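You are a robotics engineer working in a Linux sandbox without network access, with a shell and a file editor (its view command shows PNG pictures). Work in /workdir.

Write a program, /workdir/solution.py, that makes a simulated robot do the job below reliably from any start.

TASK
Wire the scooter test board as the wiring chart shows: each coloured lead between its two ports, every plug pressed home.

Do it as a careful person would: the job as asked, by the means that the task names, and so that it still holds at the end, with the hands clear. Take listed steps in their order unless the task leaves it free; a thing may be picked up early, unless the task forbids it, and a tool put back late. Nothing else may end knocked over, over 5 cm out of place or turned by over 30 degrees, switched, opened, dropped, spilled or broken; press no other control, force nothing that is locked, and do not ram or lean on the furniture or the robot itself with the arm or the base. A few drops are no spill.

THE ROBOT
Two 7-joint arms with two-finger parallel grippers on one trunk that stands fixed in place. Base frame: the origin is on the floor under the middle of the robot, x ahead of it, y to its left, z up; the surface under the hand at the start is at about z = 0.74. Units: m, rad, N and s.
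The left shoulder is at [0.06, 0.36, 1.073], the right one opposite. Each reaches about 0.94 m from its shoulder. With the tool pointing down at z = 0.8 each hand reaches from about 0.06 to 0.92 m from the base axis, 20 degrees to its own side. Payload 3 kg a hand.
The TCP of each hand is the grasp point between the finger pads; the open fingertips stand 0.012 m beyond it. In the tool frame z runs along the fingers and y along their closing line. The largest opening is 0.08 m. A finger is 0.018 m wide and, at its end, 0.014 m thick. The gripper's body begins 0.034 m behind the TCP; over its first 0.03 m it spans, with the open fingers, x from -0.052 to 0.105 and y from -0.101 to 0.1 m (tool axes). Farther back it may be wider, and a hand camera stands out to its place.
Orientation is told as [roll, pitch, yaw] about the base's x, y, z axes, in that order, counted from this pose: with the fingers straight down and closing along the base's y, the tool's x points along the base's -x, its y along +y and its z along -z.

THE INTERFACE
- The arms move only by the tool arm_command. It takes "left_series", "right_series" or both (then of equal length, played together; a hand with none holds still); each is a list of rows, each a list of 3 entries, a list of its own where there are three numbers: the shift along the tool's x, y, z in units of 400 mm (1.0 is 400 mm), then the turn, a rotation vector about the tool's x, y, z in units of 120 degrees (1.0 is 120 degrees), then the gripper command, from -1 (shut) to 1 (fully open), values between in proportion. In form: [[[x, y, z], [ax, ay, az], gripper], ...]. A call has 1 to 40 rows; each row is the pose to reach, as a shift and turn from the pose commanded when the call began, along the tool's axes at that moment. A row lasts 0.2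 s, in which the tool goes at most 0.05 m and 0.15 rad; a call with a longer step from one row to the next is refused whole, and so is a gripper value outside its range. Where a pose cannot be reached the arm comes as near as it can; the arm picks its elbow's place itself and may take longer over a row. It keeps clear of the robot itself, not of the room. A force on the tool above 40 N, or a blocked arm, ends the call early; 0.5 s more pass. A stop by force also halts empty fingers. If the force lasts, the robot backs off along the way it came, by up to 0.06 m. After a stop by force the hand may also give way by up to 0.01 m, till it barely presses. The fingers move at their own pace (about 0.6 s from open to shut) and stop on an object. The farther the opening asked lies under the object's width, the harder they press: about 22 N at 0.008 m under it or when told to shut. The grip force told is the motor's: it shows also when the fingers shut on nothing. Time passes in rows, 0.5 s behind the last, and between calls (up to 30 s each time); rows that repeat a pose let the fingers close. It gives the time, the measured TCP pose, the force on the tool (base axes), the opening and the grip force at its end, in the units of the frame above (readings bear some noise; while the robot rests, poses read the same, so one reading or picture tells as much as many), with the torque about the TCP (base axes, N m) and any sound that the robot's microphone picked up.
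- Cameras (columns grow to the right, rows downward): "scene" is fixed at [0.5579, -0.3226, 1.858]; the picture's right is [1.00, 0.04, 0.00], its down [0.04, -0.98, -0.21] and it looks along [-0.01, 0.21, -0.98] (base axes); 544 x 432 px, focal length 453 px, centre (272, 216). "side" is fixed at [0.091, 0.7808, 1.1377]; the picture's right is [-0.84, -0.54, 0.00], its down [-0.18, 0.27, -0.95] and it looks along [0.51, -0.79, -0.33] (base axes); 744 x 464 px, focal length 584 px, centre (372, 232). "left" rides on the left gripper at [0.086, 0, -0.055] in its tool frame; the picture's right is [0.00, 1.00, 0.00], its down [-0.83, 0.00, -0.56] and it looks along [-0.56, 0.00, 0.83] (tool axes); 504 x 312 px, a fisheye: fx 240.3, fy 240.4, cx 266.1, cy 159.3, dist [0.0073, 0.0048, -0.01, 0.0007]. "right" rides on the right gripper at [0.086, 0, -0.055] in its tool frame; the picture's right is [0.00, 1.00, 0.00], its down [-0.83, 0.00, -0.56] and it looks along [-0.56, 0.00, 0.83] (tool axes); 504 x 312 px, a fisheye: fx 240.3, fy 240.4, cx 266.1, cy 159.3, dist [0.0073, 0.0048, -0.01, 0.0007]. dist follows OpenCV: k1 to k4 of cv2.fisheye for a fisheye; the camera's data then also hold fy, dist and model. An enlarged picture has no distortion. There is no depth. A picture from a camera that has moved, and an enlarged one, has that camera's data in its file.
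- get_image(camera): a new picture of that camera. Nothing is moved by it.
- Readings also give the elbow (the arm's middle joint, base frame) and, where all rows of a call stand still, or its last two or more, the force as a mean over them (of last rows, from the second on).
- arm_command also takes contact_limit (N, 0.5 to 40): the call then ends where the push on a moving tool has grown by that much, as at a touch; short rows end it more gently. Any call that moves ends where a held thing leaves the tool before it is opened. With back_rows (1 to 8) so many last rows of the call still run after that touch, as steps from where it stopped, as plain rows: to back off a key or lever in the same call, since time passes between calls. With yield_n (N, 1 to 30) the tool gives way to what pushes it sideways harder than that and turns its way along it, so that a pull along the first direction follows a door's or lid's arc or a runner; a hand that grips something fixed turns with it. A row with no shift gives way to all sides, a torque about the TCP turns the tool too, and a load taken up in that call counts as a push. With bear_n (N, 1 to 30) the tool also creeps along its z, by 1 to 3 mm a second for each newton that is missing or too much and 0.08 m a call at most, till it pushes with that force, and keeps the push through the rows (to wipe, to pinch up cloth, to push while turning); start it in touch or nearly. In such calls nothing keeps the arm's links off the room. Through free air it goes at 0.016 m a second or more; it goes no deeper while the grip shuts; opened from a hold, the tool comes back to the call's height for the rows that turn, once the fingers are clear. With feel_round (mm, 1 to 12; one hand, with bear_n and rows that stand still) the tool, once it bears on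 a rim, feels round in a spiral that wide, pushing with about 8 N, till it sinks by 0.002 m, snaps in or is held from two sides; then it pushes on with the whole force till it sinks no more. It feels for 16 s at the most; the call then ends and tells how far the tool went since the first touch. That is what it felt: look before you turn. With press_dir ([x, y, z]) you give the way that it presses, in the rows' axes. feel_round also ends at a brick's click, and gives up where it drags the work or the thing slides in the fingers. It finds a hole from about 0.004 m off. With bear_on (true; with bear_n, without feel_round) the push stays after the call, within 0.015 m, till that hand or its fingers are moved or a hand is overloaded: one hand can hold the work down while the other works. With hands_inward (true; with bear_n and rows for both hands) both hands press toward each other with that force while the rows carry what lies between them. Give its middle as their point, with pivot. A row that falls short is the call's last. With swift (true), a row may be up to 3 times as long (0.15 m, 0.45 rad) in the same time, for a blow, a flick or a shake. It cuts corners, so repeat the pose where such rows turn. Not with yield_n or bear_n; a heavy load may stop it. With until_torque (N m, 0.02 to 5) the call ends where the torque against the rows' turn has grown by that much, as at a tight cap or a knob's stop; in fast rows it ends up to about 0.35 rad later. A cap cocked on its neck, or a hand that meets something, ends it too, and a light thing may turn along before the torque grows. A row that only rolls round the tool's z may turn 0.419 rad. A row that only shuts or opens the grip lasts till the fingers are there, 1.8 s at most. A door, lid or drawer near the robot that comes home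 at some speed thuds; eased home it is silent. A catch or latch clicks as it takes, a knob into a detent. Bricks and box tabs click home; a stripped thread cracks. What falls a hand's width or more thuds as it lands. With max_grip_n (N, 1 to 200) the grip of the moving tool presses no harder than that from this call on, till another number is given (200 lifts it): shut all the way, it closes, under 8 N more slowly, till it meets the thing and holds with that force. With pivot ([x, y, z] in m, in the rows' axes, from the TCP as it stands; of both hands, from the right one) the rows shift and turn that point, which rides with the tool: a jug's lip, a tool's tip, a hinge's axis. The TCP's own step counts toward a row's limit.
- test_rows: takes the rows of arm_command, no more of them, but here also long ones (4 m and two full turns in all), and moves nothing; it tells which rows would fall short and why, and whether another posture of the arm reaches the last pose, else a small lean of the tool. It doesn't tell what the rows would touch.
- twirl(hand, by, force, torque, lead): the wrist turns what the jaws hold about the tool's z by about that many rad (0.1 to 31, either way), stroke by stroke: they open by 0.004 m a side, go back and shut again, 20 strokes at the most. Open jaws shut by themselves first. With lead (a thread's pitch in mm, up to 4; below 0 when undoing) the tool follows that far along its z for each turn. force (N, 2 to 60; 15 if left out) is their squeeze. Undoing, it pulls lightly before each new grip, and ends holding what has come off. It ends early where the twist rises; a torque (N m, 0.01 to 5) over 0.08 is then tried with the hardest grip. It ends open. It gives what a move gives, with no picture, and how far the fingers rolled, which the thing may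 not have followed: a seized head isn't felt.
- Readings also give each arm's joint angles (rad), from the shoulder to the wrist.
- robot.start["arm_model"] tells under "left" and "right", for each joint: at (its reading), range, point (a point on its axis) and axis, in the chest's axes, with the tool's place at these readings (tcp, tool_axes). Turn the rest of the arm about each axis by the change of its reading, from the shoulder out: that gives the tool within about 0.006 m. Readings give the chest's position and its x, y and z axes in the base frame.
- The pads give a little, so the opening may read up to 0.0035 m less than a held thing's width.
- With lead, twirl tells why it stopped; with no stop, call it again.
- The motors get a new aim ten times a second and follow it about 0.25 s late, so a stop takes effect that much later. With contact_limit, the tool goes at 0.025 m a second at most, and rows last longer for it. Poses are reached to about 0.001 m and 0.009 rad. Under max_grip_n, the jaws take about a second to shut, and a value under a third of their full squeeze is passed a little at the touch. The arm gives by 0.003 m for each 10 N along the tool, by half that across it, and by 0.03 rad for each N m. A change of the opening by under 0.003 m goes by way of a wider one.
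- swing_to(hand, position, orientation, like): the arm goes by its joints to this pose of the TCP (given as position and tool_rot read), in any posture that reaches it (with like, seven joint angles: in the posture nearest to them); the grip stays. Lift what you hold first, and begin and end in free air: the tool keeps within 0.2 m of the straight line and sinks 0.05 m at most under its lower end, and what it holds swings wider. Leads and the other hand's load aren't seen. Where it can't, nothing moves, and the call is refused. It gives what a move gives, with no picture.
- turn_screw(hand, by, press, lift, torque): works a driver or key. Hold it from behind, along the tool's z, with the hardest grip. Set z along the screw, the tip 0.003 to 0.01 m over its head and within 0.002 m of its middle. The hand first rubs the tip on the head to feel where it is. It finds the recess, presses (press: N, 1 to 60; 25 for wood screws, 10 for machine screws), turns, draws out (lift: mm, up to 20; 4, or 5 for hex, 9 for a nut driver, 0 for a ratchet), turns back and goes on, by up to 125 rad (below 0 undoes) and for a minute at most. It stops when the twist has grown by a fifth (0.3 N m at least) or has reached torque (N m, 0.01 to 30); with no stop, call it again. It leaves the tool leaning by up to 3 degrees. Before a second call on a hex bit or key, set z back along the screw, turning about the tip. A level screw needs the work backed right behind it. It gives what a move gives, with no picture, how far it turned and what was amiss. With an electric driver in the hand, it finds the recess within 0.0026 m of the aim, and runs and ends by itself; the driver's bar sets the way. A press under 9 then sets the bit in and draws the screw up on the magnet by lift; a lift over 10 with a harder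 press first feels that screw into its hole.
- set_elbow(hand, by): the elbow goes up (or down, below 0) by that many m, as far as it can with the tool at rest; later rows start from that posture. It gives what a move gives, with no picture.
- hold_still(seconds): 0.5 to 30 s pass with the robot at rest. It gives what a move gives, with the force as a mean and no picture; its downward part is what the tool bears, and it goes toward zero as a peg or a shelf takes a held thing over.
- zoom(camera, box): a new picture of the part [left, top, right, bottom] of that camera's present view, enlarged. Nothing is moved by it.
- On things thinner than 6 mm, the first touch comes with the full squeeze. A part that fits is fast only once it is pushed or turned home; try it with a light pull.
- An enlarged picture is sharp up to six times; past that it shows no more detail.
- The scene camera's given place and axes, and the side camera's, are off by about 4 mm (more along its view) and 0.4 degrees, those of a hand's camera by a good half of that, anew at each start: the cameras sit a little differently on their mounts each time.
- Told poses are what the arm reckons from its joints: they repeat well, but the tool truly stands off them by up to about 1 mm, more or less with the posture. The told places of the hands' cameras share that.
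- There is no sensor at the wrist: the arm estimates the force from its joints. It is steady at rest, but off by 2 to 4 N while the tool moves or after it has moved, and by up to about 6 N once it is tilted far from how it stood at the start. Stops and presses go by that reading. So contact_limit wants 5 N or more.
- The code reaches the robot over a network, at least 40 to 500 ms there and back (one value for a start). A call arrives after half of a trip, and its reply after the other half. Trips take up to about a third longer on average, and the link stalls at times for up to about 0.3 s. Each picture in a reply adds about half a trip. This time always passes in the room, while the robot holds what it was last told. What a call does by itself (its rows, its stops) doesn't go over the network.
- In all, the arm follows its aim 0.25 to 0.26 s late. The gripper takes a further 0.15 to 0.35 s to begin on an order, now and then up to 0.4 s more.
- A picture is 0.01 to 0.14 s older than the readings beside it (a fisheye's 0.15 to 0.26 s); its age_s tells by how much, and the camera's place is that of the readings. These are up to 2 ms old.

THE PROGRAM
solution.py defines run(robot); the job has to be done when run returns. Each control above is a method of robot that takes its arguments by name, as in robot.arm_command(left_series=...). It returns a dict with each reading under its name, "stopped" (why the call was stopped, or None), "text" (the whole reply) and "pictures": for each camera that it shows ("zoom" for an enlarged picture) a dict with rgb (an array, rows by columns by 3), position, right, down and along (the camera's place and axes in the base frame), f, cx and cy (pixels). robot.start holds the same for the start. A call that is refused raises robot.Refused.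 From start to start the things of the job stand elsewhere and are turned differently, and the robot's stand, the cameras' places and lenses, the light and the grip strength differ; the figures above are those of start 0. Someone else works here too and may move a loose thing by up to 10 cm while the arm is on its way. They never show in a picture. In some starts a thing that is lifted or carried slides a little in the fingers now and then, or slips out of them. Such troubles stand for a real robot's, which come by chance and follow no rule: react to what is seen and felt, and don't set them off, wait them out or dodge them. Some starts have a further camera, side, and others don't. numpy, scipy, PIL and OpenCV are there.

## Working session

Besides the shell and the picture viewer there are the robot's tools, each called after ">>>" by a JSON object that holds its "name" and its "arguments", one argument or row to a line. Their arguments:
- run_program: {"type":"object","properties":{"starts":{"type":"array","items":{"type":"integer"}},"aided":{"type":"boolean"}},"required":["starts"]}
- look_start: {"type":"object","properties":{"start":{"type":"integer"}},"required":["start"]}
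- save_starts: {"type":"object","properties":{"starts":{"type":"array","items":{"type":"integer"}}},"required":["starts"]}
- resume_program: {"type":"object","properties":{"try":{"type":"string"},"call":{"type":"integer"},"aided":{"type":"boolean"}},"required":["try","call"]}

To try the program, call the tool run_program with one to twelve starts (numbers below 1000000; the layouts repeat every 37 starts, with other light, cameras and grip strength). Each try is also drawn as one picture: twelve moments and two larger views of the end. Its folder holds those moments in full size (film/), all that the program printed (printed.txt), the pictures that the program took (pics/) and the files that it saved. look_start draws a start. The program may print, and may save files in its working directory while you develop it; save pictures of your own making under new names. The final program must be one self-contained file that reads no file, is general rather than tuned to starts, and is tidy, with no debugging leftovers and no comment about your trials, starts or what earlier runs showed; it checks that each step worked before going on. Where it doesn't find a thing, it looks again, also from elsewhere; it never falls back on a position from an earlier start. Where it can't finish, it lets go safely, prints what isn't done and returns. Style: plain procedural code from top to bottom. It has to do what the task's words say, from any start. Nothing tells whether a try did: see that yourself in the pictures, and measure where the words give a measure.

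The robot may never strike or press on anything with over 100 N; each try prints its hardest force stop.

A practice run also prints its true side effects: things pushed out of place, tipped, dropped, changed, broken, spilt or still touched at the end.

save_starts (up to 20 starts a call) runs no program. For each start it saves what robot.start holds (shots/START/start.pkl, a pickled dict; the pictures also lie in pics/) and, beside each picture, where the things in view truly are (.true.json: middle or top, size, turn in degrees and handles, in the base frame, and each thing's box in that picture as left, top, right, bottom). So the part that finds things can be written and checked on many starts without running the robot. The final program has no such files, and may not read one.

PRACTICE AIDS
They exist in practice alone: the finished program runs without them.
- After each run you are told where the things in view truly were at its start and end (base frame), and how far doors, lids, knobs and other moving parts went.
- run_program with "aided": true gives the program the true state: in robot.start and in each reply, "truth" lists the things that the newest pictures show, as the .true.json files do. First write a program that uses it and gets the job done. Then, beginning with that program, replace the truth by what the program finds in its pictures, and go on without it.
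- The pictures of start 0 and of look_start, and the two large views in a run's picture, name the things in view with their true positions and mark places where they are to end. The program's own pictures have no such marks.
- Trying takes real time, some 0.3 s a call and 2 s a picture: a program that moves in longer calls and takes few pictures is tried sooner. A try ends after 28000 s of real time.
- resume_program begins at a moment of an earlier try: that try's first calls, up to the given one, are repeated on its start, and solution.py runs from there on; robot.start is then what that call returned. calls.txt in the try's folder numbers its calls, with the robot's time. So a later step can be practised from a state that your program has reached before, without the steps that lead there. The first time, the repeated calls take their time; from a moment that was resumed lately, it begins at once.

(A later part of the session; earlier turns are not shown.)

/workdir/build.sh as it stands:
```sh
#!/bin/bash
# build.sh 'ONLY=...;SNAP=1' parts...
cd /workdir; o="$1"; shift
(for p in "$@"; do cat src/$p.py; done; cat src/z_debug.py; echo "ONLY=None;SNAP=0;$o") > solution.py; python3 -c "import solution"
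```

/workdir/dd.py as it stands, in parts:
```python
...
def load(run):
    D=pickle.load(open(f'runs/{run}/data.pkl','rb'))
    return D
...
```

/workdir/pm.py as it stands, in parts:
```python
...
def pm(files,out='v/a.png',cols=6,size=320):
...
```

```bash
cd /workdir; cat src/d_pick.py src/e_flow.py
```

```text
# ---------------------------------------------------------------- taking a lead off the table

# Where to look for a lead: the hand, the place in the board's frame and the hand's pitch.
AREAS = [('left', (0.02, 0.35, -BOARD_HEIGHT), 15), ('right', (0.02, -0.35, -BOARD_HEIGHT), 15),
         ('left', (-0.03, 0.1, 0), 15), ('right', (-0.03, -0.1, 0), 15),
         ('left', (0.09, 0.38, -BOARD_HEIGHT), 5), ('right', (0.09, -0.34, -BOARD_HEIGHT), 5)]


def survey(area):
    hand, place, pitch = area
    state['opening'][hand] = 0.08
    move({hand: [viewpoint(hand, on_board(place), turn(Y, pitch) @ TOOL_DOWN, 0.32)], OTHER[hand]: [rest_pose(OTHER[hand])]})
    state['tag'] = 'survey'  #D
    picture = state['surveys'][area] = without_fingers(look_at(hand, on_board(place), 0.42), hand)
    return picture


def spot_lying(area, colour, standing):
    """Likely plugs of this colour in the latest picture of an area, leaving out those off the table."""
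    picture = state['surveys'][area]
    spots = spot_plugs(picture, colour, standing[..., 2], on_board(area[1]) + Z * BODY_RADIUS, np.eye(3), 0.48, range(0, 180, 10))
    return [spot for spot in spots if np.all(np.abs(from_board(spot[1])[:2] - [0.045, 0.03]) < [0.225, 0.525])]


def onto_ground(picture, points, height):
    """Points moved along their lines of sight to that height over the board or, beside it, over the table."""
    pixels = project(picture, points)
    high, low = (on_level(picture, pixels, state['board'][2] - drop + height) for drop in (0, BOARD_HEIGHT))
    return np.where(np.all(np.abs(from_board(high)[..., :2]) < [0.122, 0.202], -1, keepdims=True), high, low)


def find_lead(colour):
    """Area after area in which the lead shows: the hand, its picture and map, and the plugs with their cables."""
    def promise(area):
        if area not in state['surveys']:
            return 0
        spots = spot_lying(area, colour, standing_out(state['surveys'][area], colour))
        return spots[0][0] if spots else 0

    first = max(AREAS[:2], key=promise)
    for area in [first] + [a for a in AREAS if a != first]:
        hand, picture, ends = area[0], survey(area), []
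        standing = standing_out(picture, colour)
        for value, point, axis in spot_lying(area, colour, standing)[:4]:
            point = onto_ground(picture, point, BODY_RADIUS)
            close = look_at(hand, point, 0.09)
            state['fit'] = 'spot'  #D
            plug, score = max((fit_plug(colour, [close], (point + way * BODY / 2, way), np.cross(Z, way), (0.003, 0.0015, 0.0002), (6, 4))
                               for way in (axis, -axis)), key=lambda fit: fit[1])
            cable, length = trace_cable(picture, standing, plug)
            log('spot', colour, '%.2f %.2f %.1f' % (value, score, length), len(cable), from_board(plug[0]))  #D
            if score + min(length, 12) / 40 > LYING_SCORE and length > 2 and has_colour(close, colour, plug[0] - plug[1] * BODY / 2):
                ends.append((plug, close, onto_ground(picture, cable, 0.002)))
            if len(ends) == 2:
                break
        if ends:
            yield hand, picture, standing, ends


def cross_grasp(plug, approach, depth, angle):
    """The pose that holds a plug's front end across the fingers, its pin toward the camera."""
    shoulder, direction = plug
    axes = frame(approach - direction * (approach @ direction), direction) @ turn(Y, -angle)
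    return shoulder - axes[:, 2] * depth, axes


def finger_points(opening):
    outline = [(opening / 2 + y, z) for y, z in ((0, FINGERTIP), (0.0145, FINGERTIP), (0.016, -0.005), (0.023, -0.014), (0.036, -0.03))]
    return np.array([(x, side * y, z) for x in (-0.009, 0.009) for side in (-1, 1) for y, z in outline])


def lying_grasp(plug, angle):
    """A cross grasp from above, with the fingertips just clear of what the plug lies on."""
    position, axes = cross_grasp(plug, -Z, 0.008, angle)
    lowest = (position + finger_points(0) @ axes.T)[:, 2].min()
    return position + Z * max(0, min(ground(plug[0]), state['board'][2]) + 0.0015 - lowest), axes


def grasp_cost(hand, clutter, position, axes, opening, core):
    """How bad a grasp is: endless where the hand would hit something, high where the fingers meet other leads."""
    points = position + np.vstack([HAND_POINTS, finger_points(opening)]) @ axes.T
    reach = np.linalg.norm((position - SHOULDER[hand])[:2])
    if np.any(points[:, 2] < ground(points)) or not 0.26 < reach < 0.78:
        return np.inf
    swept = [(x, side * y, 0.009) for x in np.linspace(-0.011, 0.011, 8) for side in (-1, 1)
             for y in np.linspace(core, opening / 2 + 0.016, 12)]
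    twist = abs(to_numbers(hand, position, axes)[5])
    tries = sum(np.linalg.norm(position - tried) < 0.025 for tried in state['tried'])
    return 12 * clutter(position + np.array(swept) @ axes.T) + 0.2 * twist + 2.5 * tries + 20 * max(0, reach - 0.72)


def choose_grasp(hand, picture, standing, ends):
    """The best way to take the lead: by a plug, or else by the cable near one end."""
    image = cv2.GaussianBlur(np.sqrt(picture['rgb'].astype(np.float32)), (0, 0), 1.2)
    busy = (cv2.morphologyEx(image, cv2.MORPH_GRADIENT, np.ones((3, 3))).max(2) > 0.75).astype(np.float32)

    def clutter(points):
        return sample_at(busy, project(picture, points)[None]).mean()

    options = []
    for plug, close, cable in ends:
        for angle in (10, 3):
            position, axes = lying_grasp(plug, angle)
            options.append((grasp_cost(hand, clutter, position, axes, 0.022, 0.0105) + 0.04 * (10 - angle),
                            dict(position=position, axes=axes, opening=0.022, plug=plug, close=close, angle=angle)))
        for i in range(3, len(cable) - 3):
            onward = unit((cable[i + 2] - cable[i - 2]) * [1, 1, 0])
            behind = (i + 1) * CABLE_STEP
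            heading = np.arctan2(onward[1], onward[0])
            clearly = cable_score(picture, standing, cable[i - 2:i + 3], np.full(5, heading)).mean()
            cost = (1.5 + 25 * max(0, min(behind, CABLE - behind) - 0.06) + 3 * (1 - clearly)
                    + 2 * (np.ptp(cable[max(0, i - 12):i + 12, 2]) > 0.01))
            for way, skew in itertools.product((1, -1), (0, -20, 20, -40, 40)):
                position, axes = cable[i] + Z * (FINGERTIP - 0.0015), frame(-Z, turn(Z, skew) @ onward * way)
                opening = 0.014 + 0.0005 * abs(skew)
                options.append((cost + (skew / 30) ** 2 + grasp_cost(hand, clutter, position, axes, opening, 0.006 + 0.0003 * abs(skew)),
                                dict(position=position, axes=axes, opening=opening, heading=heading,
                                     hang=(max(behind, CABLE - behind) + 0.03, -90 * way * np.sign(CABLE / 2 - behind)))))
    return min(options, key=lambda option: option[0])


def pick_up(colour):
    for hand, picture, standing, ends in find_lead(colour):
        cost, grasp = choose_grasp(hand, picture, standing, ends)
        if cost < np.inf:
            break
    else:
        raise RuntimeError('the lead is not to be seen where it can be taken')
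    position, axes = grasp['position'], grasp['axes']
    log('grasp', colour, hand, '%.2f' % cost, from_board(position), grasp.get('angle'), grasp.get('hang'), grasp['opening'])  #D
    state['tried'].append(position)
    state['opening'][hand] = grasp['opening']
    x, y, z = from_board(position)
    y, raised = np.clip(y, -0.35, 0.4), z > 0
    move({hand: [(on_board([min(x, 0.1), y, z + 0.16]), axes), (position + Z * (0.1 if raised else 0.06), axes)]})
    close = look_at(hand, position - Z * 0.008, 0.1)
    if 'plug' in grasp:
        state['fit'] = 'table'  #D
        plug, score = fit_plug(colour, [grasp['close'], close], grasp['plug'], np.cross(Z, grasp['plug'][1]),
                               (0.0015, 0.0015, 0.001), (3, 15 if raised else 6), 0.025 if raised else 0.006)
        if score < LYING_SCORE - 0.15:
            raise RuntimeError('the plug is no longer where it was seen')
        position, axes = lying_grasp(plug, grasp['angle'])
    else:
        onward = np.array([np.cos(grasp['heading']), np.sin(grasp['heading']), 0])
        shifts = np.arange(-0.012, 0.0121, 0.0005)[:, None] * np.cross(Z, onward)
        points = position - Z * (FINGERTIP - 0.0015) + shifts[:, None] + np.linspace(-0.006, 0.006, 7)[:, None] * onward
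        close = shrunk(close, 0.35)
        scores = cable_score(close, standing_out(close, colour), points.reshape(-1, 3), np.full(points.size // 3, grasp['heading']))
        scores = np.convolve(scores.reshape(-1, 7).mean(1), np.ones(5) / 5, 'same') - 12 * np.linalg.norm(shifts, axis=1)
        log('cable', colour, '%.2f' % scores.max(), shifts[scores.argmax()])  #D
        if scores.max() < 0.25:
            raise RuntimeError('the cable is no longer where it was seen')
        position = position + shifts[scores.argmax()]
    go(hand, position + Z * 0.03, axes, 0.6)
    go(hand, position + Z * 0.016, axes, 0.4)
    reply = push(hand, position - Z * (0 if 'plug' in grasp else 0.004), 7, 0.008)
    short = pose(hand)[0][2] - position[2]
    log('down', '%.4f' % short, reply[hand + '_force'])  #D
    if short > 0.0025:
        raise RuntimeError('the fingers met something on the way down')
    if reply['stopped']:
        go(hand, pose(hand)[0] + Z * 0.0005, axes)
    if 'plug' in grasp:
        close_on(hand, 'cross', plug)
    else:
        close_on(hand, 'cable')
        state['hang'][hand] = grasp['hang']
    move({hand: [(position + Z * 0.06, axes), (on_board([np.clip(x, -0.06, 0.08), y, 0.17]), axes),
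                 (on_board([0.01, y, 0.35]), axes)]}, 0.7)


# ---------------------------------------------------------------- passing plugs from hand to hand

def held_plug(hand, at=None):
    """Where the plug in this hand is, by its last measured place in the fingers."""
    position, axes = at or pose(hand)
    shoulder, direction = state['in_hand'][hand]
    return position + axes @ shoulder, axes @ direction


def note_plug(hand, plug):
    position, axes = pose(hand)
    state['in_hand'][hand] = ((plug[0] - position) @ axes * [1, 0, 1], unit(plug[1] @ axes * [1, 0, 1]))
    log('in hand', hand, state['in_hand'][hand][0][::2] * 1000, '%.1f deg' % np.degrees(np.arctan2(*state['in_hand'][hand][1][::2])), width(hand))  #D


def close_on(hand, kind, plug=None):
    """Shut the fingers, and check that what is between them is as thick as it should be."""
    for _ in range(2):
        set_fingers(hand, 0)
        if not state['reply']['stopped']:
            break
    low, high = HOLD_WIDTHS[kind]
    if not low < width(hand) < high:
        raise RuntimeError(f'the {hand} hand closed to {width(hand):.4f} m, which is not a {kind} hold')
    state['hold'][hand] = kind
    state['hang'][hand] = (0.25 if kind == 'along' else 0.305, 90)
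    if plug:
        note_plug(hand, plug)


def let_go(hand, opening):
    state['hold'][hand] = None
    set_fingers(hand, opening)


def draw_back(hand, distance):
    position, axes = pose(hand)
    go(hand, position - axes[:, 2] * distance)


def give_up_grip(hand, reason):
    """From now on this hand only holds the lead up; its plug has to be taken anew."""
    state['hold'][hand] = 'cable'
    raise RuntimeError(reason)


def work_spot(y, height):
    return np.array([np.clip(state['board'][0] - 0.03, 0.51, 0.6), state['board'][1] / 2 + y, state['board'][2] + height])


def present_pose(hand, point):
    return point, tool(hand, 48, -90)


def along_grasp(giver, plug, back):
    """The pose that has a presented plug along the fingers, with the TCP that far behind its shoulder."""
    shoulder, direction = plug
    return shoulder - direction * back, frame(direction, -pose(giver)[1][:, 2])


def hand_over(colour, giver, place):
    """The other hand takes the giver's plug from behind, along its fingers."""
    taker = OTHER[giver]
    state['opening'][taker] = 0.04
    shoulder, direction = held_plug(giver, present_pose(giver, place))
    middle = shoulder - direction * 0.012
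    move({giver: [present_pose(giver, place)], taker: [viewpoint(taker, middle, tool(taker, 55, 0), 0.22)]})
    pictures = [look_at(taker, middle, 0.08)]
    position, axes = along_grasp(giver, held_plug(giver), 0.07)
    move({taker: [(position + axes @ [0.025, 0, -0.04], axes), (position, axes)]})
    pictures += [look_at(hand, middle, 0.07) for hand in (taker, giver)]
    state['fit'] = 'cross'  #D
    for wide in (1, 3):
        plug, score = fit_plug(colour, pictures, held_plug(giver), pose(giver)[1][:, 1], (0.003 * wide, 0.001, 0.003 * wide), (1, 8 * wide))
        if score > HELD_SCORE:
            break
    note_plug(giver, plug)
    shoulder, direction = state['in_hand'][giver]
    back = max(0.023, (shoulder[0] + 0.009) / direction[0] + 0.016)
    if score < HELD_SCORE - 0.15 or back > 0.032 or not -0.7 < direction[2] < 0.1:
        give_up_grip(giver, 'the plug does not sit well across the fingers')
    plug = plug[0], held_plug(giver)[1]
    go_exactly(taker, *along_grasp(giver, plug, back), 0.5)
    close_on(taker, 'along', plug)
    let_go(giver, 0.03)
    draw_back(giver, 0.09)


def still_picture(hand, point, size):
    """A picture of the place, once nothing swings in it any more."""
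    picture = look_at(hand, point, size)
    for wait in (0.5, 1.8, 2.3, 2.8, 3.3, 3.8, 4.3):
        state['robot'].hold_still(seconds=wait)
        log_call({}, state['reply'])  #D
        earlier, picture = picture, look_at(hand, point, size)
        change = cv2.GaussianBlur(picture['rgb'].astype(np.float32) - earlier['rgb'], (0, 0), 2)
        moved = np.mean(np.abs(change - np.median(change, (0, 1))).max(2) > 14)
        log('moved', '%.4f' % moved)  #D
        if moved < 0.001:
            break
    return picture


def catch(colour, holder):
    """Let the lead hang from one hand, and take the hanging plug across the fingers of the other."""
    catcher, side = OTHER[holder], SIDE[holder]
    length, twist = state['hang'][holder]
    middle = work_spot(side * 0.06, 0.24)
    state['opening'][catcher] = 0.05
    move({holder: [(middle + [0, -side * 0.05, length], tool(holder, 55, twist))],
          catcher: [viewpoint(catcher, middle, tool(catcher, 50, -90), 0.28)]}, 0.7)
    state['tag'] = 'hang'  #D
    picture = still_picture(catcher, middle, 0.24)
    fits = []
    coloured = likeness(cv2.blur(picture['rgb'], (3, 3)), colour) * 0.6
    for value, point, axis in spot_plugs(picture, colour, coloured, middle, frame(Y, -Z), 0.24, range(-30, 31, 10))[:3]:
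        close = look_at(catcher, point, 0.08)
        state['fit'] = 'hang'  #D
        fits.append(fit_plug(colour, [close], (point + axis * BODY / 2, axis), X, (0.003, 0.002, 0.0002), (6, 8), 0.025) + (close,))
        log('hang spot', '%.2f' % value, fits[-1][0][0] - middle)  #D
        if fits[-1][1] > HANGING_SCORE + 0.3:
            break
    plug, score, close = max(fits, key=lambda fit: fit[1], default=(None, 0, None))
    if score < HANGING_SCORE:
        raise RuntimeError('no plug is seen hanging')
    position, axes = cross_grasp(plug, Y * side, 0.004, 14)
    go(catcher, position - axes[:, 2] * 0.07, axes)
    pictures = [close, look_at(catcher, plug[0] - plug[1] * 0.013, 0.1)]
    state['fit'] = 'hang2'  #D
    plug, score = fit_plug(colour, pictures, plug, X, (0.002, 0.002, 0.001), (3, 8), 0.012)
    if score < HANGING_SCORE or plug[1][2] > -0.8:
        raise RuntimeError('the plug does not hang freely')
    go_exactly(catcher, *cross_grasp(plug, Y * side, 0.004, 14), 0.6)
    close_on(catcher, 'cross', plug)
    if state['hold'][holder] == 'cross':
        state['hold'][holder] = 'cable'


def set_free(hand):
    """Let go of the lead, which hangs from the other hand or stands in its port."""
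    keeper = OTHER[hand]
    if state['hold'][keeper] and not any(c == state['colour'] for c in state['seated'].values()):
        middle = work_spot(0, 0.38)
        move({keeper: [(middle, tool(keeper, 60, -90 if state['hold'][keeper] == 'cross' else 90))],
              hand: [(middle + [0, SIDE[hand] * 0.16, 0.04], pose(hand)[1])]}, 0.7)
    let_go(hand, 0.05)
    draw_back(hand, 0.06)


# ---------------------------------------------------------------- plugging in

def insert(colour, hand, port):
    """Press the plug that is held along the fingers home in the port."""
    helper, side = OTHER[hand], SIDE[hand]
    socket = on_board(PORTS[port])
    above = (socket + Z * 0.1, TOOL_DOWN)
    aside = present_pose(helper, socket + [0, -side * 0.16, 0.145])
    if pose(hand)[0][2] < socket[2] + 0.12:
        move({hand: [above], helper: [aside]}, 0.6)
    elif state['hold'][helper]:
        middle = (pose(helper)[0] + aside[0]) / 2 + Z * 0.02
        move({hand: [(middle + [0, side * 0.15, 0.12], tool(hand, 25, 40)), above],
              helper: [(middle, tool(helper, 65, -90)), aside]}, 0.8)
    else:
        move({hand: [(pose(hand)[0] + Z * 0.01, pose(hand)[1]), above], helper: [(aside[0] + Z * 0.04, aside[1]), aside]}, 0.8)
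    guess = held_plug(hand)
    own, other = (look_at(h, guess[0] - guess[1] * 0.008, 0.07) for h in (hand, helper))
    other = without_fingers(other, hand)
    state['fit'] = 'along'  #D
    for wide in (1, 3):
        plug, score = fit_plug(colour, [own, dict(other, weight=2 * other['weight'])], guess, Y,
                               (0.003 * wide, 0.0007, 0.002 * wide), (1, 5 * wide))
        if score > HELD_SCORE:
            break
    note_plug(hand, plug)
    shoulder, direction = state['in_hand'][hand]
    lean = np.degrees(np.arcsin(direction[0]))
    if abs(lean) > 16 or shoulder[2] < FINGERTIP + 0.003 or state['misses'] >= 3:
        state['misses'] = 0
        give_up_grip(hand, 'the plug does not sit well along the fingers')
    axes = TOOL_DOWN @ turn(Y, np.clip(lean, -3, 3) - lean)
    state['tag'] = 'socket'  #D
    picture = look_at(hand, socket, 0.07)
    pixel = find_sockets(picture).get(port)
    log('socket', port, None if pixel is None else (on_level(picture, pixel, socket[2]) - socket)[:2] * 1000)  #D
    if pixel is not None:
        socket = socket + np.clip(on_level(picture, pixel, socket[2]) - socket, -0.002, 0.002) / 2
    home = socket - axes @ shoulder
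    if state['misses']:
        start = home + turn(Z, 180 * state['misses']) @ X * 0.014 + Z * (PIN + 0.002)
        move({hand: [(start + Z * 0.03, axes), (start, axes)]}, 0.3)
    go_exactly(hand, home + Z * (PIN + (0.002 if state['misses'] else 0.006)), axes, 0.5)
    reply = push(hand, home - Z * 0.009, 25, 0.015)
    log('insert', port, (pose(hand)[0] - home) * 1000, reply[hand + '_force'], reply.get('heard'))  #D
    if 'snap' not in str(reply.get('heard')):
        state['misses'] += 1
        go(hand, home + Z * 0.03, axes, 0.4)
        raise RuntimeError('the plug did not snap home')
    state['misses'] = 0
    state['seated'][port] = colour
    let_go(hand, 0.022)
    move({hand: [(home + Z * 0.05, axes), (home + [-0.01, side * 0.05, 0.15], TOOL_DOWN)]})


def unplug(hand, port):
    """Take a seated plug along the fingers and draw it out."""
    socket = on_board(PORTS[port])
    state['opening'][hand] = 0.021
    move({hand: [(socket + Z * 0.22, TOOL_DOWN)], OTHER[hand]: [rest_pose(OTHER[hand])]})
    go(hand, socket + Z * 0.06, TOOL_DOWN, 0.6)
    if push(hand, socket + Z * 0.025, 10, 0.02)['stopped']:
        raise RuntimeError('the fingers met something on the way down')
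    colour = state['seated'].pop(port)
    log('unplug', colour, port)  #D
    close_on(hand, 'along', (socket, -Z))
    go(hand, socket + Z * 0.05, TOOL_DOWN, 0.2)
    go(hand, socket + Z * 0.3, TOOL_DOWN, 0.5)


def regroup():
    """After a mishap: note what the hands still hold, and draw the empty ones back."""
    for hand in HANDS:
        if state['hold'][hand] and width(hand) < HOLD_WIDTHS[state['hold'][hand]][0]:
            state['hold'][hand] = 'cable' if width(hand) > HOLD_WIDTHS['cable'][0] else None
    for hand in HANDS:
        if not state['hold'][hand]:
            set_fingers(hand, max(width(hand), 0.02))
            draw_back(hand, 0.08)
            x, y, z = from_board(pose(hand)[0])
            if abs(y) > 0.2 and z < 0.2:
                go(hand, on_board([min(x, 0.08), np.clip(y, -0.35, 0.4), 0.2]))


def reach_to(hand, ports):
    """How far out the hand has to go for these ports; the other one needs room beside it."""
    if hand == 'left' and PORTS[ports, 1].min() < -0.03:
        return np.inf
    return np.linalg.norm((on_board(PORTS[ports]) - SHOULDER[hand])[:, :2], axis=1).max()


def next_step(colour, ports):
    """Take the lead one step further, from whatever the hands now hold."""
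    along, cross, cable = (next((h for h in HANDS if state['hold'][h] == kind), None) for kind in ('along', 'cross', 'cable'))
    free = [port for port in ports if port not in state['seated']]
    log('step', colour, dict(state['hold']), free)  #D
    if cable and (state['hold'][OTHER[cable]] or len(free) == 1):
        set_free(cable)
    elif along and (cross or len(free) == 1):
        insert(colour, along, max(free, key=lambda port: PORTS[port, 1] * SIDE[along]))
    elif along or cable:
        catch(colour, along or cable)
    elif cross and len(free) == 1:
        hand_over(colour, cross, pose(cross)[0])
    elif cross and reach_to(OTHER[cross], ports) <= max(0.76, reach_to(cross, ports)):
        hand_over(colour, cross, work_spot(0, 0.38))
    elif cross:
        catch(colour, cross)
    elif len(free) == 1:
        unplug(min(HANDS, key=lambda hand: reach_to(hand, ports)), next(port for port in ports if port not in free))
    else:
        pick_up(colour)


def wire(colour, ports):
    state.update(colour=colour, tried=[], misses=0)
    mishaps = 0
    while any(port not in state['seated'] for port in ports) and mishaps < 6:
        try:
            next_step(colour, ports)
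        except RuntimeError as error:
            log('MISHAP', colour, error)  #D
            snapshot()  #D
            mishaps += 1
            regroup()
    for hand in HANDS:
        if state['hold'][hand]:
            let_go(hand, 0.04)
    move({hand: [(pose(hand)[0] + Z * 0.08, pose(hand)[1])] for hand in HANDS})
    rest(*HANDS)


def inspect():
    for hand in HANDS:
        for twist, pitch, y in ((0, -12, 0.1), (0, 15, 0.1), (-40, -5, 0.1)):
            aim = on_board([0, SIDE[hand] * y, 0.01])
            go(hand, *viewpoint(hand, aim, tool(hand, 0, twist) @ turn(Y, pitch), 0.33))
            state['tag'] = 'inspect'
            look_at(hand, aim, 0.24)
        rest(hand)


def run(robot):
    start = robot.start
    state.update(robot=robot, reply=start, seated={}, in_hand={}, hang={}, lens={}, surveys={}, popped=False,
                 hold={h: None for h in HANDS}, opening={h: 0.08 for h in HANDS},
                 mount={h: np.zeros(7) for h in HANDS}, balance={h: np.ones(3) for h in HANDS})
    for hand in HANDS:
        lens = remount(start['pictures'][hand], np.zeros(7))
        state['lens'][hand] = dict(lens, axes=pose(hand)[1].T @ lens['axes'])
    try:
        find_board()
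        calibrate()
        wiring = read_chart()
        for area in AREAS[:2]:
            survey(area)
        for colour in ONLY or sorted(wiring, key=lambda c: (-PORTS[wiring[c], 0].sum(), np.ptp(PORTS[wiring[c], 1]))):
            wire(colour, wiring[colour])
            snapshot()  #D
        inspect()
        print('seated', len(state['seated']))
    finally:
        snapshot()  #D
        state['surveys'] = 0  #D
        save_data()  #D
```

```bash
cd /workdir; cat src/z_debug.py; cat t_fit.py; cat t_p.py; cat dd.py; cat pm.py
```

```text
import pickle, time
np.set_printoptions(precision=4, suppress=True, linewidth=220)
DATA = dict(pics=[], fits=[], calls=[])
T0 = time.time()
class _L:
    def write(s, t): open('log.txt', 'a').write(t)
    def flush(s): pass
LOG = _L()
def log(*a):
    print('[%d %.0fs]' % (len(DATA['calls']) + len(DATA['pics']) + state.get('snaps', 0), state['reply']['time']), *a, file=LOG, flush=True)
def log_call(arguments, r):
    DATA['calls'].append({k: v for k, v in r.items() if k not in ('pictures', 'arm_model', 'truth')})
    extra = [l for l in r['text'].split('\n') if l.strip() and not l.startswith(('left_', 'right_', 'time', 'chest', 'truth', 'left joints', 'right joints', 'stopped', 'heard: snap')) and 'stops so far' not in l]
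    if extra or r['stopped']:
        log('   ', str(r['stopped'])[:110], [e[:300] for e in extra], *[(h, r[h + '_position'], r[h + '_force'], r[h + '_width'], r[h + '_joint angles']) for h in HANDS if h + '_series' in arguments])
def log_picture(p, r):
    p['truth'] = r.get('truth', []); p['index'] = len(DATA['pics'])
    DATA['pics'].append(dict({k: v for k, v in p.items() if k != 'rgb'}, jpg=cv2.imencode('.jpg', p['rgb'], [1, 97, cv2.IMWRITE_JPEG_SAMPLING_FACTOR, cv2.IMWRITE_JPEG_SAMPLING_FACTOR_444])[1], tag=state.pop('tag', None),
                             poses={h: pose(h) for h in HANDS}, widths={h: width(h) for h in HANDS}, time=state['reply']['time'], seated=dict(state['seated'])))
def snapshot():
    if SNAP:
        state['snaps'] = state.get('snaps', 0) + 1
        state['robot'].get_image(camera='side' if 'side' in state['robot'].start['pictures'] else 'scene')
def save_data():
    DATA['state'] = {k: v for k, v in state.items() if k not in ('robot', 'reply')}
    pickle.dump(DATA, open('data.pkl', 'wb'))
    log('real time', time.time() - T0)
def log_fit(colour, pictures, guess, spread, plug, score, maps):
    tag = state.get('fit')
    if 'index' not in pictures[0] or 'nolog' in state: return
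    each = [float(match(p, m, plug[0][None], plug[1][None])[0]) for p, m in zip(pictures, maps)]
    middle = plug[0] - plug[1] * 0.013
    true = [np.array(t['centre']) for p in pictures[-1:] for t in p['truth'] if t['name'] == colour + ' plug']
    true = min(true, key=lambda c: np.linalg.norm(c - middle)) if true else None
    DATA['fits'].append(dict(tag=tag, colour=colour, pics=[p['index'] for p in pictures], weights=[None if 'weight' not in p else cv2.resize(np.float32(p['weight']), (126, 126)).astype(np.float16) for p in pictures], guess=guess, spread=spread, plug=plug, score=score, each=each, true=true))
    log('fit', tag, colour, '%.2f' % score, np.round(each, 2), 'moved', np.round((plug[0] - guess[0]) * 1000, 1), '%.0f deg' % np.degrees(np.arccos(min(1, plug[1] @ guess[1]))), '' if true is None else 'err %.1f' % (1000 * np.linalg.norm(middle - true)))
from dd import *
from pm import pm
import sys,time
for f in ('a_base','c_plug'): exec(open(f'src/{f}.py').read())
np.set_printoptions(precision=2)
def draw(p,q,col,im):
    s,d=q; v=p['position']-s; m=unit(v-d*(v@d)); n=np.cross(d,m); a=np.linspace(0,6.2832,40)[:,None]
    for t,r in ((0,.0065),(-.026,.0065),(.0071,.0024),(-.035,.00275)):
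        cv2.polylines(im,[(project(p,s+t*d+r*(np.cos(a)*m+np.sin(a)*n))*16).astype(np.int32)],True,col,1,cv2.LINE_AA,4)
def show(pics,qs,text):
    out=[]
    for p in pics:
        im=p['rgb'][:,:,::-1].copy()
        for q,c in zip(qs,((0,255,0),(255,0,255),(255,255,0))): draw(p,q,c,im)
        c=project(p,qs[0][0]-qs[0][1]*.011); r=max(60,.03*p['f']/np.linalg.norm(qs[0][0]-p['position']))
        im=cv2.warpAffine(im,np.array([[160/r,0,160-c[0]*160/r],[0,160/r,160-c[1]*160/r]]),(320,320)); cv2.putText(im,text,(4,16),0,.55,(255,255,0),2); out.append(im)
    return out
WS=2
def cover(p,P,A,w):
    c=np.array([[x,y,z] for x in(-.0105,.0105) for y in (-.02,.02) for z in (-.06,.0135)])
    t=np.ones(p['rgb'].shape[:2],np.float32); cv2.fillConvexPoly(t,cv2.convexHull(project(p,P+c@A.T).astype(np.int32)),0); return dict(p,weight=t*WS)
if __name__=='__main__':
    tag=sys.argv[1]; exec(' '.join(sys.argv[2:])); R=[]; ims=[]; rng=np.random.default_rng(1); t0=time.time()
    for s in (0,1,2,3,5,6,10,27,29,30,33):
        D=load(f'011_start{s}')
        for f in D['fits']:
            if 'true' not in f or f['tag']!=tag or np.linalg.norm(f['true'][0]-f['guess'][0])>.02: continue
            P=[pic(D,i) for i in f['pics']]; h=P[0]['hand']; T,A=P[0]['poses'][h]; sh,d=f['true']; g=f['guess']; aside=A[:,1]
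            if tag=='cross': sp=[.003,.0005,.003,1,8]
            if tag=='along': sp=[.003,.0005,.002,1,5]; P[1]=cover(P[1],T,A,0)
            if tag=='table2': sp=[.004,.003,.001,8,2]; aside=np.cross(Z,d)
            if tag=='hang2': sp=[.003,.003,.008,6,10]; aside=X
            if tag=='hang3': sp=[.002,.002,.002,4,4]; aside=X
            ax=frame(d,aside)[:,[2,0,1]].T; e=rng.normal(size=5)*sp*.7; g=(g[0]+e[:3]@ax,unit(g[1]+np.radians(e[3:])@ax[1:]))
            q,sc=fit_plug(f['colour'],P,g,sp,aside)
            r=np.r_[ax@(q[0]-sh)*1000,np.degrees(ax[1:]@q[1]),sc,np.linalg.norm((q[0]-q[1]*.013)-(sh-d*.013))*1000]; R.append(r); ims.append(show(P[-2:],[q,f['true']],f'{s} {f["colour"]} {sc:.2f} {r[6]:.1f}'))
    R=np.array(R); print(tag,len(R),'%.2fs each'%((time.time()-t0)/len(R))); print(np.percentile(R,[0,5,50,95,100],axis=0))
    o=list(np.argsort(-R[:,6])[:6])+list(np.argsort(R[:,5])[:3]); pm([i for k in o for i in ims[k]],cols=6,size=320)
from t_fit import *
for f in ('b_board','d_pick','e_flow'): exec(open(f'src/{f}.py').read())
def log(*a): pass
def log_fit(*a): pass
ims=[]
def survey(area):
    p=pic(D,[p['index'] for p in D['pics'] if p['tag']=='survey'][0 if area[0]=='left' else 2]); h=p['hand']; P,A=p['poses'][h]
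    state['reply']={h+'_position':P,h+'_tool_rot':Rotation.from_matrix(A@TOOL_DOWN).as_euler('xyz'),h+'_width':p['widths'][h]}
    state['surveys'][area]=state['last']=without_fingers(p,h); return state['last']
def look_at(*a): return state['last']
LYING_SCORE=.8
for s in map(int,sys.argv[2:]):
    D=load(f'012_start{s}'); state.update(D['state'],surveys={},tried=[]); I={}
    for a in AREAS[:2]: I[a[0]]=survey(a)['rgb'][...,::-1].copy()
    AREAS=AREAS[:2]
    for c in COLOURS:
        t=time.time()
        for hand,p,st,ends in find_lead(c):
            cost,g=choose_grasp(hand,p,st,ends); pts=project(p,g['position']+finger_points(g['opening'])[[0,1,11,10,5,6,16,15]]@g['axes'].T).astype(np.int32)
            cv2.polylines(I[hand],[pts[:4],pts[4:]],True,(0,255,0) if 'plug' in g else (255,255,0),1); cv2.putText(I[hand],f'{c[:3]}{cost:.1f}',tuple(pts.mean(0).astype(int)-[20,22]),0,.45,(255,255,255),1); break
        else: print(s,c,'not found')
    for h in HANDS: cv2.putText(I[h],str(s),(4,54),0,.8,(255,255,0),2); ims.append(I[h][30:430,50:450])
pickle.dump(ims,open(f'v/{sys.argv[1]}.pkl','wb')); print(time.time()-t)
import pickle,cv2,numpy as np,glob
np.set_printoptions(precision=4,suppress=True,linewidth=200)
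def load(run):
    D=pickle.load(open(f'runs/{run}/data.pkl','rb'))
    return D
def pic(D,i):
    p=D['pics'][i]
    if 'rgb' not in p: p['rgb']=cv2.imdecode(p['jpg'],1)
    return p
import sys,glob,cv2,numpy as np
def pm(files,out='v/a.png',cols=6,size=320):
    T=[]
    for f in files:
        im=cv2.imread(f) if isinstance(f,str) else f
        h,w=im.shape[:2]; s=size/max(h,w); im=cv2.resize(im,(int(w*s),int(h*s)),interpolation=cv2.INTER_AREA); t=np.zeros((size,size,3),np.uint8); t[:im.shape[0],:im.shape[1]]=im
        if isinstance(f,str): cv2.putText(t,f.split('/')[-1][:-4],(4,14),0,0.45,(255,255,0),1)
        T.append(t)
    while len(T)%cols: T.append(T[0]*0)
    cv2.imwrite(out,np.vstack([np.hstack(T[i:i+cols]) for i in range(0,len(T),cols)]))
if __name__=='__main__':
    a=sys.argv; fs=sorted(glob.glob(glob.glob(f'runs/{a[1]}*')[0]+'/pics/*.png'),key=lambda f:int(f.split('/')[-1].split('_')[0]))
    fs=[f for f in fs if int(a[2])<=int(f.split('/')[-1].split('_')[0])<=int(a[3]) and (len(a)<7 or a[6] in f)]
    pm(fs,cols=int(a[4]) if len(a)>4 else 5,size=int(a[5]) if len(a)>5 else 380)
```

```bash
cd /workdir; export OMP_NUM_THREADS=1; sed -i "s/^np.set_printoptions(precision=2)/np.set_printoptions(precision=2)\ndef log_fit(*a): pass/" t_fit.py; time (python3 t_p.py a 9 11 20 & python3 t_p.py b 13 19 24; wait); python3 -c "
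import pickle
from pm import pm
pm(pickle.load(open('v/a.pkl','rb'))+pickle.load(open('v/b.pkl','rb')),cols=4,size=480)"
```

```text
2.7149767875671387
2.567429304122925
real	1m26.104s
user	2m45.972s
sys	0m1.262s
```

View /workdir/v/a.png

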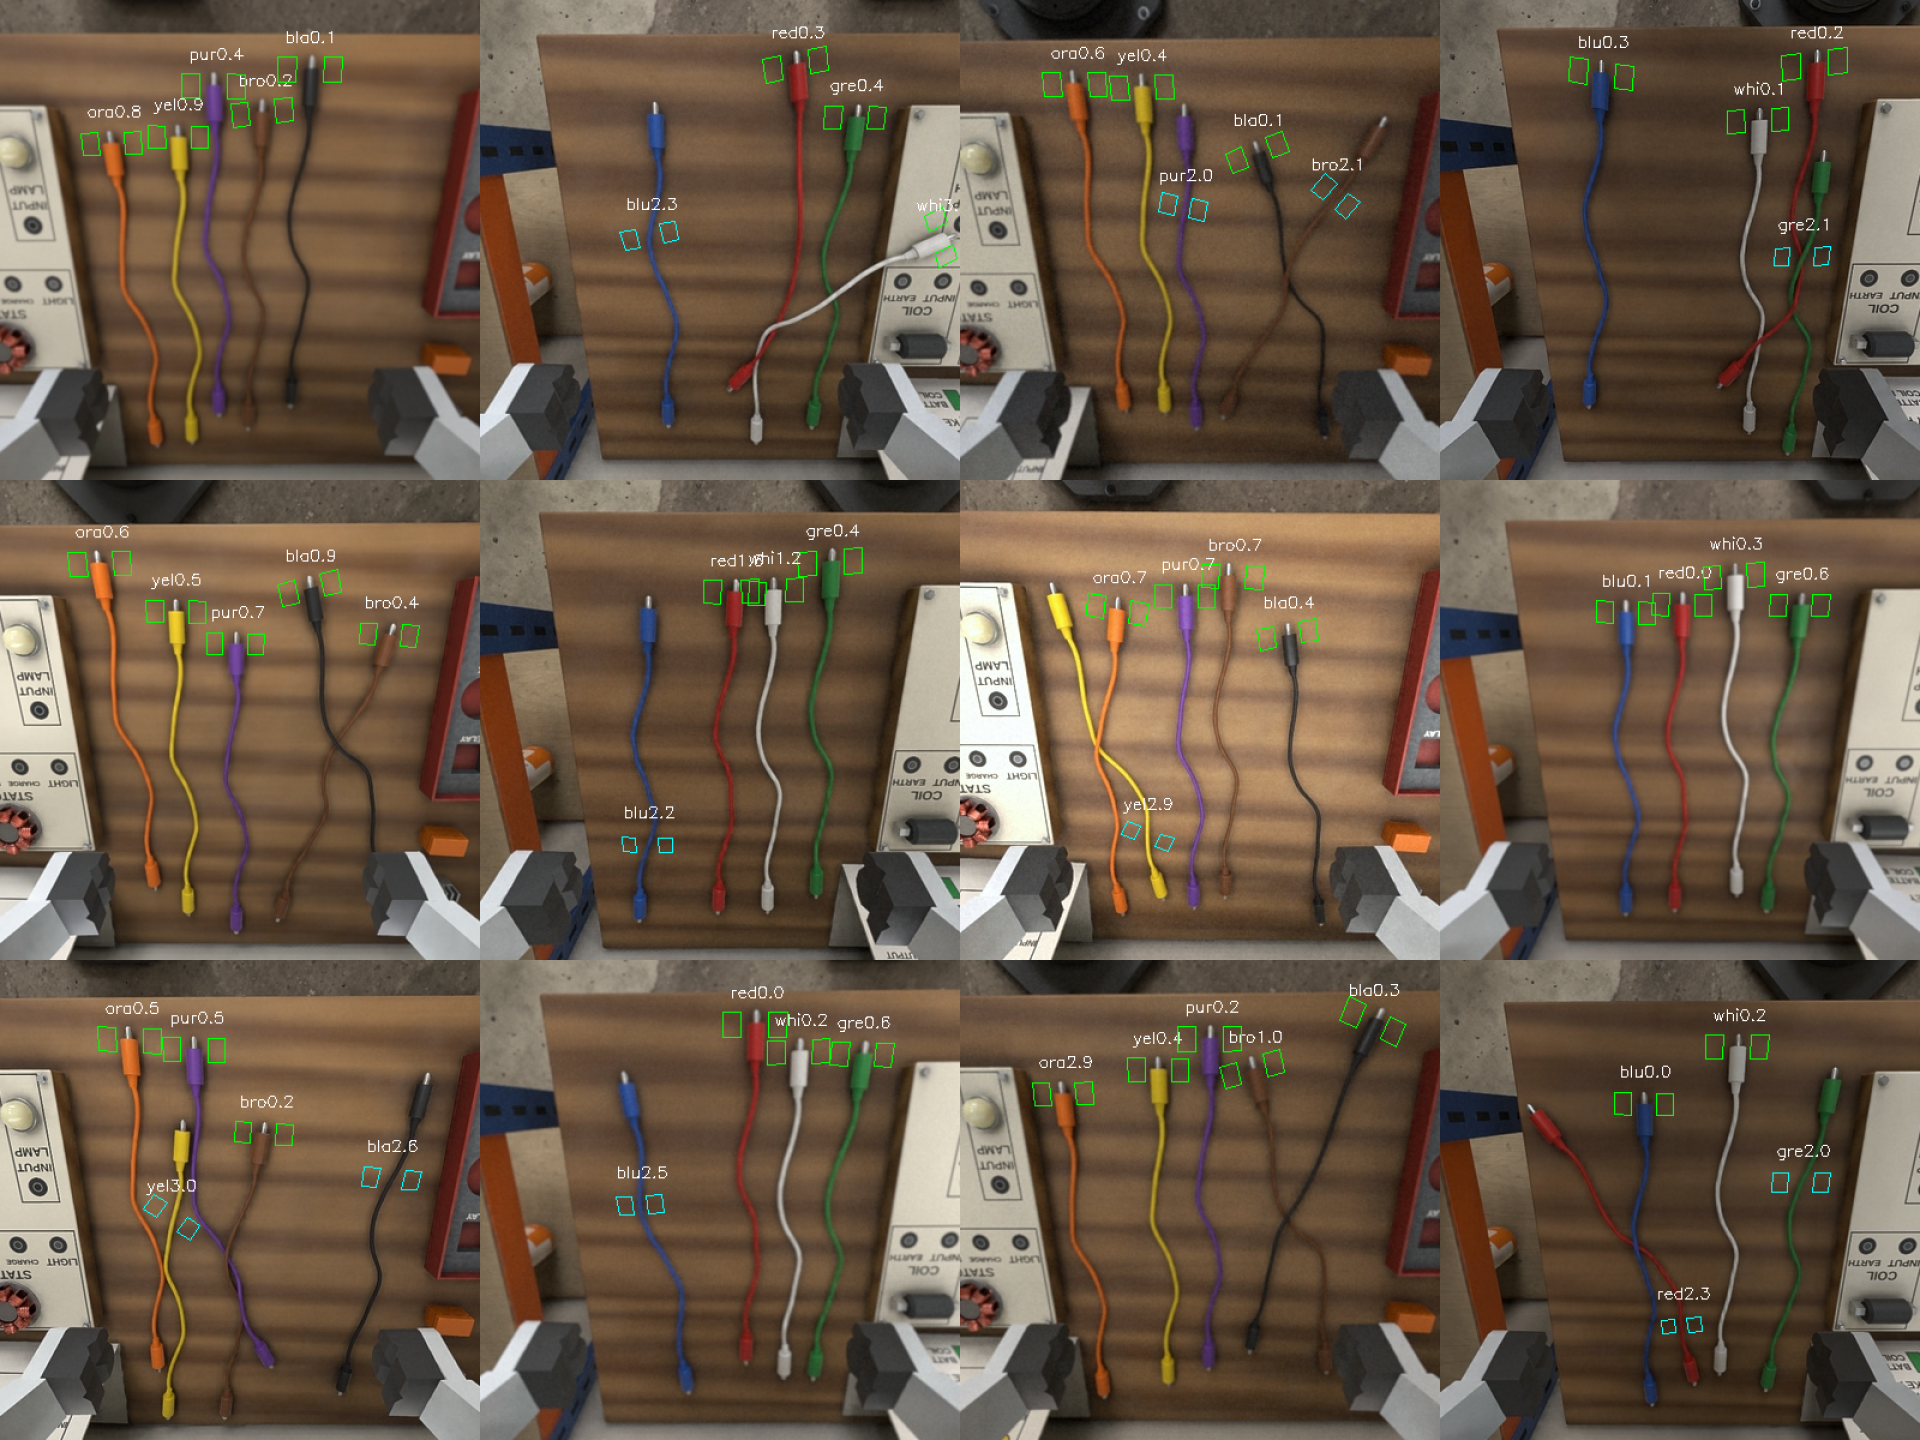

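```bash
cd /workdir; ./build.sh "ONLY=None;SNAP=1" a_base b_board c_plug d_pick e_flow
```

```text
(no output)
```

>>> {"name": "run_program", "arguments": {
  "starts": [0,9,11,19],
  "aided": true
}}

```text
start 0: the program ran to its end; ended at 1300 s after 918 calls; force stops 0; side effects: none; picture: runs/013_start0/film.png
truly, at the start (base frame, m): orange patch lead middle [0.646, 0.169, 0.743]; orange plug middle [0.499, 0.165, 0.746], turned -88.0 degrees; orange plug middle [0.793, 0.173, 0.746], turned -88.0 degrees; yellow patch lead middle [0.618, 0.204, 0.743]; yellow plug middle [0.471, 0.198, 0.746], turned -88.0 degrees; yellow plug middle [0.765, 0.21, 0.746], turned -88.0 degrees; purple patch lead middle [0.637, 0.26, 0.743]; purple plug middle [0.49, 0.262, 0.746], turned -91.0 degrees; purple plug middle [0.784, 0.257, 0.746], turned -91.0 degrees; brown patch lead middle [0.629, 0.314, 0.743]; brown plug middle [0.481, 0.32, 0.746], turned -92.0 degrees; brown plug middle [0.776, 0.308, 0.746], turned -92.0 degrees; black patch lead middle [0.625, 0.378, 0.743]; black plug middle [0.479, 0.388, 0.746], turned -94.0 degrees; black plug middle [0.772, 0.368, 0.746], turned -94.0 degrees; green patch lead middle [0.638, -0.321, 0.743]
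truly, at the end (base frame, m): orange patch lead middle [0.553, -0.02, 0.776]; orange plug middle [0.518, 0.039, 0.777], turned -154.0 degrees; orange plug middle [0.634, -0.065, 0.771], turned -28.0 degrees; yellow patch lead middle [0.607, 0.087, 0.819]; yellow plug middle [0.548, 0.102, 0.777], turned -89.0 degrees; yellow plug middle [0.602, 0.111, 0.777], turned -92.0 degrees; purple patch lead middle [0.59, -0.134, 0.821]; purple plug middle [0.548, -0.171, 0.777], turned -87.0 degrees; purple plug middle [0.549, -0.082, 0.777], turned -100.0 degrees; brown patch lead middle [0.644, -0.014, 0.814]; brown plug middle [0.602, -0.052, 0.777], turned -94.0 degrees; brown plug middle [0.602, 0.036, 0.777], turned -97.0 degrees; black patch lead middle [0.614, -0.183, 0.815]; black plug middle [0.548, -0.208, 0.777], turned -88.0 degrees; black plug middle [0.603, -0.126, 0.777], turned -104.0 degrees; green patch lead middle [0.605, -0.183, 0.803]
seated 14

start 9: the program ran to its end; ended at 1185 s after 675 calls; force stops 0; side effects: none; picture: runs/013_start9/film.png
truly, at the start (base frame, m): orange patch lead middle [0.742, 0.127, 0.743]; orange plug middle [0.594, 0.122, 0.746], turned -88.0 degrees; orange plug middle [0.889, 0.132, 0.746], turned -88.0 degrees; yellow patch lead middle [0.737, 0.176, 0.743]; yellow plug middle [0.59, 0.178, 0.746], turned -91.0 degrees; yellow plug middle [0.884, 0.174, 0.746], turned -91.0 degrees; purple patch lead middle [0.699, 0.207, 0.743]; purple plug middle [0.551, 0.209, 0.746], turned -91.0 degrees; purple plug middle [0.846, 0.205, 0.746], turned -91.0 degrees; brown patch lead middle [0.717, 0.242, 0.743]; brown plug middle [0.57, 0.247, 0.746], turned -92.0 degrees; brown plug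 middle [0.865, 0.238, 0.746], turned -92.0 degrees; black patch lead middle [0.687, 0.285, 0.743]; black plug middle [0.539, 0.286, 0.746], turned -90.0 degrees; black plug middle [0.834, 0.284, 0.746], turned -90.0 degrees; green patch lead middle [0.722, -0.359, 0.743]
truly, at the end (base frame, m): orange patch lead middle [0.743, -0.244, 0.815]; orange plug middle [0.702, -0.264, 0.777], turned -86.0 degrees; orange plug middle [0.702, -0.213, 0.777], turned -101.0 degrees; yellow patch lead middle [0.714, 0.052, 0.803]; yellow plug middle [0.649, 0.052, 0.777], turned -77.0 degrees; yellow plug middle [0.703, 0.061, 0.778], turned -99.0 degrees; purple patch lead middle [0.689, -0.182, 0.823]; purple plug middle [0.648, -0.221, 0.777], turned -95.0 degrees; purple plug middle [0.648, -0.132, 0.777], turned -95.0 degrees; brown patch lead middle [0.744, -0.065, 0.816]; brown plug middle [0.703, -0.102, 0.777], turned -95.0 degrees; brown plug middle [0.702, -0.014, 0.777], turned -92.0 degrees; black patch lead middle [0.713, -0.229, 0.826]; black plug middle [0.648, -0.258, 0.777], turned -87.0 degrees; black plug middle [0.702, -0.176, 0.777], turned -100.0 degrees; green patch lead middle [0.708, -0.23, 0.822]
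seated 16

start 11: the program ran to its end; ended at 1266 s after 674 calls; force stops 1, the hardest at 40 N; side effects: none; picture: runs/013_start11/film.png
truly, at the start (base frame, m): orange patch lead middle [0.543, 0.234, 0.743]; orange plug middle [0.396, 0.228, 0.746], turned -88.0 degrees; orange plug middle [0.69, 0.241, 0.746], turned -88.0 degrees; yellow patch lead middle [0.546, 0.284, 0.743]; yellow plug middle [0.398, 0.282, 0.746], turned -89.0 degrees; yellow plug middle [0.693, 0.286, 0.746], turned -89.0 degrees; purple patch lead middle [0.567, 0.318, 0.743]; purple plug middle [0.42, 0.316, 0.746], turned -89.0 degrees; purple plug middle [0.714, 0.321, 0.746], turned -89.0 degrees; brown patch lead middle [0.563, 0.412, 0.744]; brown plug middle [0.429, 0.473, 0.746], turned -116.0 degrees; brown plug middle [0.7, 0.357, 0.746], turned -109.0 degrees; black patch lead middle [0.586, 0.432, 0.743]; black plug middle [0.447, 0.383, 0.746], turned -68.0 degrees; black plug middle [0.729, 0.466, 0.746], turned -80.0 degrees; green patch lead middle [0.611, -0.249, 0.744]
truly, at the end (base frame, m): orange patch lead middle [0.594, -0.145, 0.812]; orange plug middle [0.552, -0.163, 0.777], turned -93.0 degrees; orange plug middle [0.553, -0.113, 0.777], turned -96.0 degrees; yellow patch lead middle [0.557, 0.137, 0.817]; yellow plug middle [0.498, 0.152, 0.777], turned -95.0 degrees; yellow plug middle [0.552, 0.161, 0.777], turned -96.0 degrees; purple patch lead middle [0.542, -0.079, 0.822]; purple plug middle [0.499, -0.121, 0.777], turned -91.0 degrees; purple plug middle [0.499, -0.031, 0.777], turned -97.0 degrees; brown patch lead middle [0.59, 0.059, 0.802]; brown plug middle [0.552, -0.002, 0.777], turned -117.0 degrees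; brown plug middle [0.552, 0.086, 0.777], turned -56.0 degrees; black patch lead middle [0.565, -0.13, 0.822]; black plug middle [0.498, -0.159, 0.777], turned -95.0 degrees; black plug middle [0.552, -0.076, 0.777], turned -94.0 degrees; green patch lead middle [0.555, -0.137, 0.811]
seated 16

start 19: the program crashed; ended at 1403 s after 1023 calls; force stops 0; side effects: tb purple lead a is still touched; picture: runs/013_start19/film.png
truly, at the start (base frame, m): orange patch lead middle [0.692, 0.237, 0.743]; orange plug middle [0.545, 0.238, 0.746], turned -90.0 degrees; orange plug middle [0.839, 0.236, 0.746], turned -91.0 degrees; yellow patch lead middle [0.762, 0.259, 0.743]; yellow plug middle [0.615, 0.276, 0.746], turned -98.0 degrees; yellow plug middle [0.908, 0.243, 0.746], turned -97.0 degrees; purple patch lead middle [0.697, 0.306, 0.744]; purple plug middle [0.552, 0.29, 0.746], turned -90.0 degrees; purple plug middle [0.836, 0.352, 0.747], turned -64.0 degrees; brown patch lead middle [0.761, 0.323, 0.744]; brown plug middle [0.617, 0.345, 0.746], turned -101.0 degrees; brown plug middle [0.908, 0.31, 0.746], turned -96.0 degrees; black patch lead middle [0.725, 0.461, 0.743]; black plug middle [0.579, 0.479, 0.746], turned -97.0 degrees; black plug middle [0.871, 0.442, 0.746], turned -97.0 degrees; green patch lead middle [0.707, -0.262, 0.743]
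truly, at the end (base frame, m): orange patch lead middle [0.743, -0.145, 0.814]; orange plug middle [0.702, -0.164, 0.777], turned -91.0 degrees; orange plug middle [0.702, -0.113, 0.777], turned -96.0 degrees; yellow patch lead middle [0.715, 0.152, 0.804]; yellow plug middle [0.649, 0.152, 0.777], turned -70.0 degrees; yellow plug middle [0.703, 0.161, 0.777], turned -100.0 degrees; purple patch lead middle [0.607, -0.055, 1.165]; purple plug middle [0.6, -0.01, 1.247], turned -177.0 degrees; purple plug middle [0.608, -0.061, 1.03], turned 147.0 degrees; brown patch lead middle [0.743, 0.05, 0.812]; brown plug middle [0.702, -0.002, 0.777], turned -95.0 degrees; brown plug middle [0.702, 0.086, 0.777], turned -82.0 degrees; black patch lead middle [0.633, -0.042, 0.769]; black plug middle [0.651, -0.118, 0.771], turned 37.0 degrees; black plug middle [0.671, -0.11, 0.771], turned -124.0 degrees; green patch lead middle [0.549, 0.047, 0.768]
Traceback (most recent call last):
  File "solution.py", line 1092, in wire
    next_step(colour, ports)
    ~~~~~~~~~^^^^^^^^^^^^^^^
  File "solution.py", line 1074, in next_step
    catch(colour, along or cable)
    ~~~~~^^^^^^^^^^^^^^^^^^^^^^^^
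  File "solution.py", line 955, in catch
    raise RuntimeError('the plug does not hang freely')
RuntimeError: the plug does not hang freely

During handling of the above exception, another exception occurred:

Traceback (most recent call last):
  File "solution.py", line 1130, in run
    wire(colour, wiring[colour])
    ~~~~^^^^^^^^^^^^^^^^^^^^^^^^
  File "solution.py", line 1097, in wire
    regroup()
    ~~~~~~~^^
  File "solution.py", line 1051, in regroup
    draw_back(hand, 0.08)
    ~~~~~~~~~^^^^^^^^^^^^
  File "solution.py", line 861, in draw_back
    go(hand, position - axes[:, 2] * distance)
    ~~^^^^^^^^^^^^^^^^^^^^^^^^^^^^^^^^^^^^^^^^
  File "solution.py", line 185, in go
    move({hand: [(position, pose(hand)[1] if axes is None else axes)]}, pace, **options)
    ~~~~^^^^^^^^^^^^^^^^^^^^^^^^^^^^^^^^^^^^^^^^^^^^^^^^^^^^^^^^^^^^^^^^^^^^^^^^^^^^^^^^
  File "solution.py", line 178, in move
    raise RuntimeError('a move was stopped: ' + str(reply['stopped']))
RuntimeError: a move was stopped: stopped in row 4 (left hand): the arm was blocked; the commanded pose is now the measured one
```

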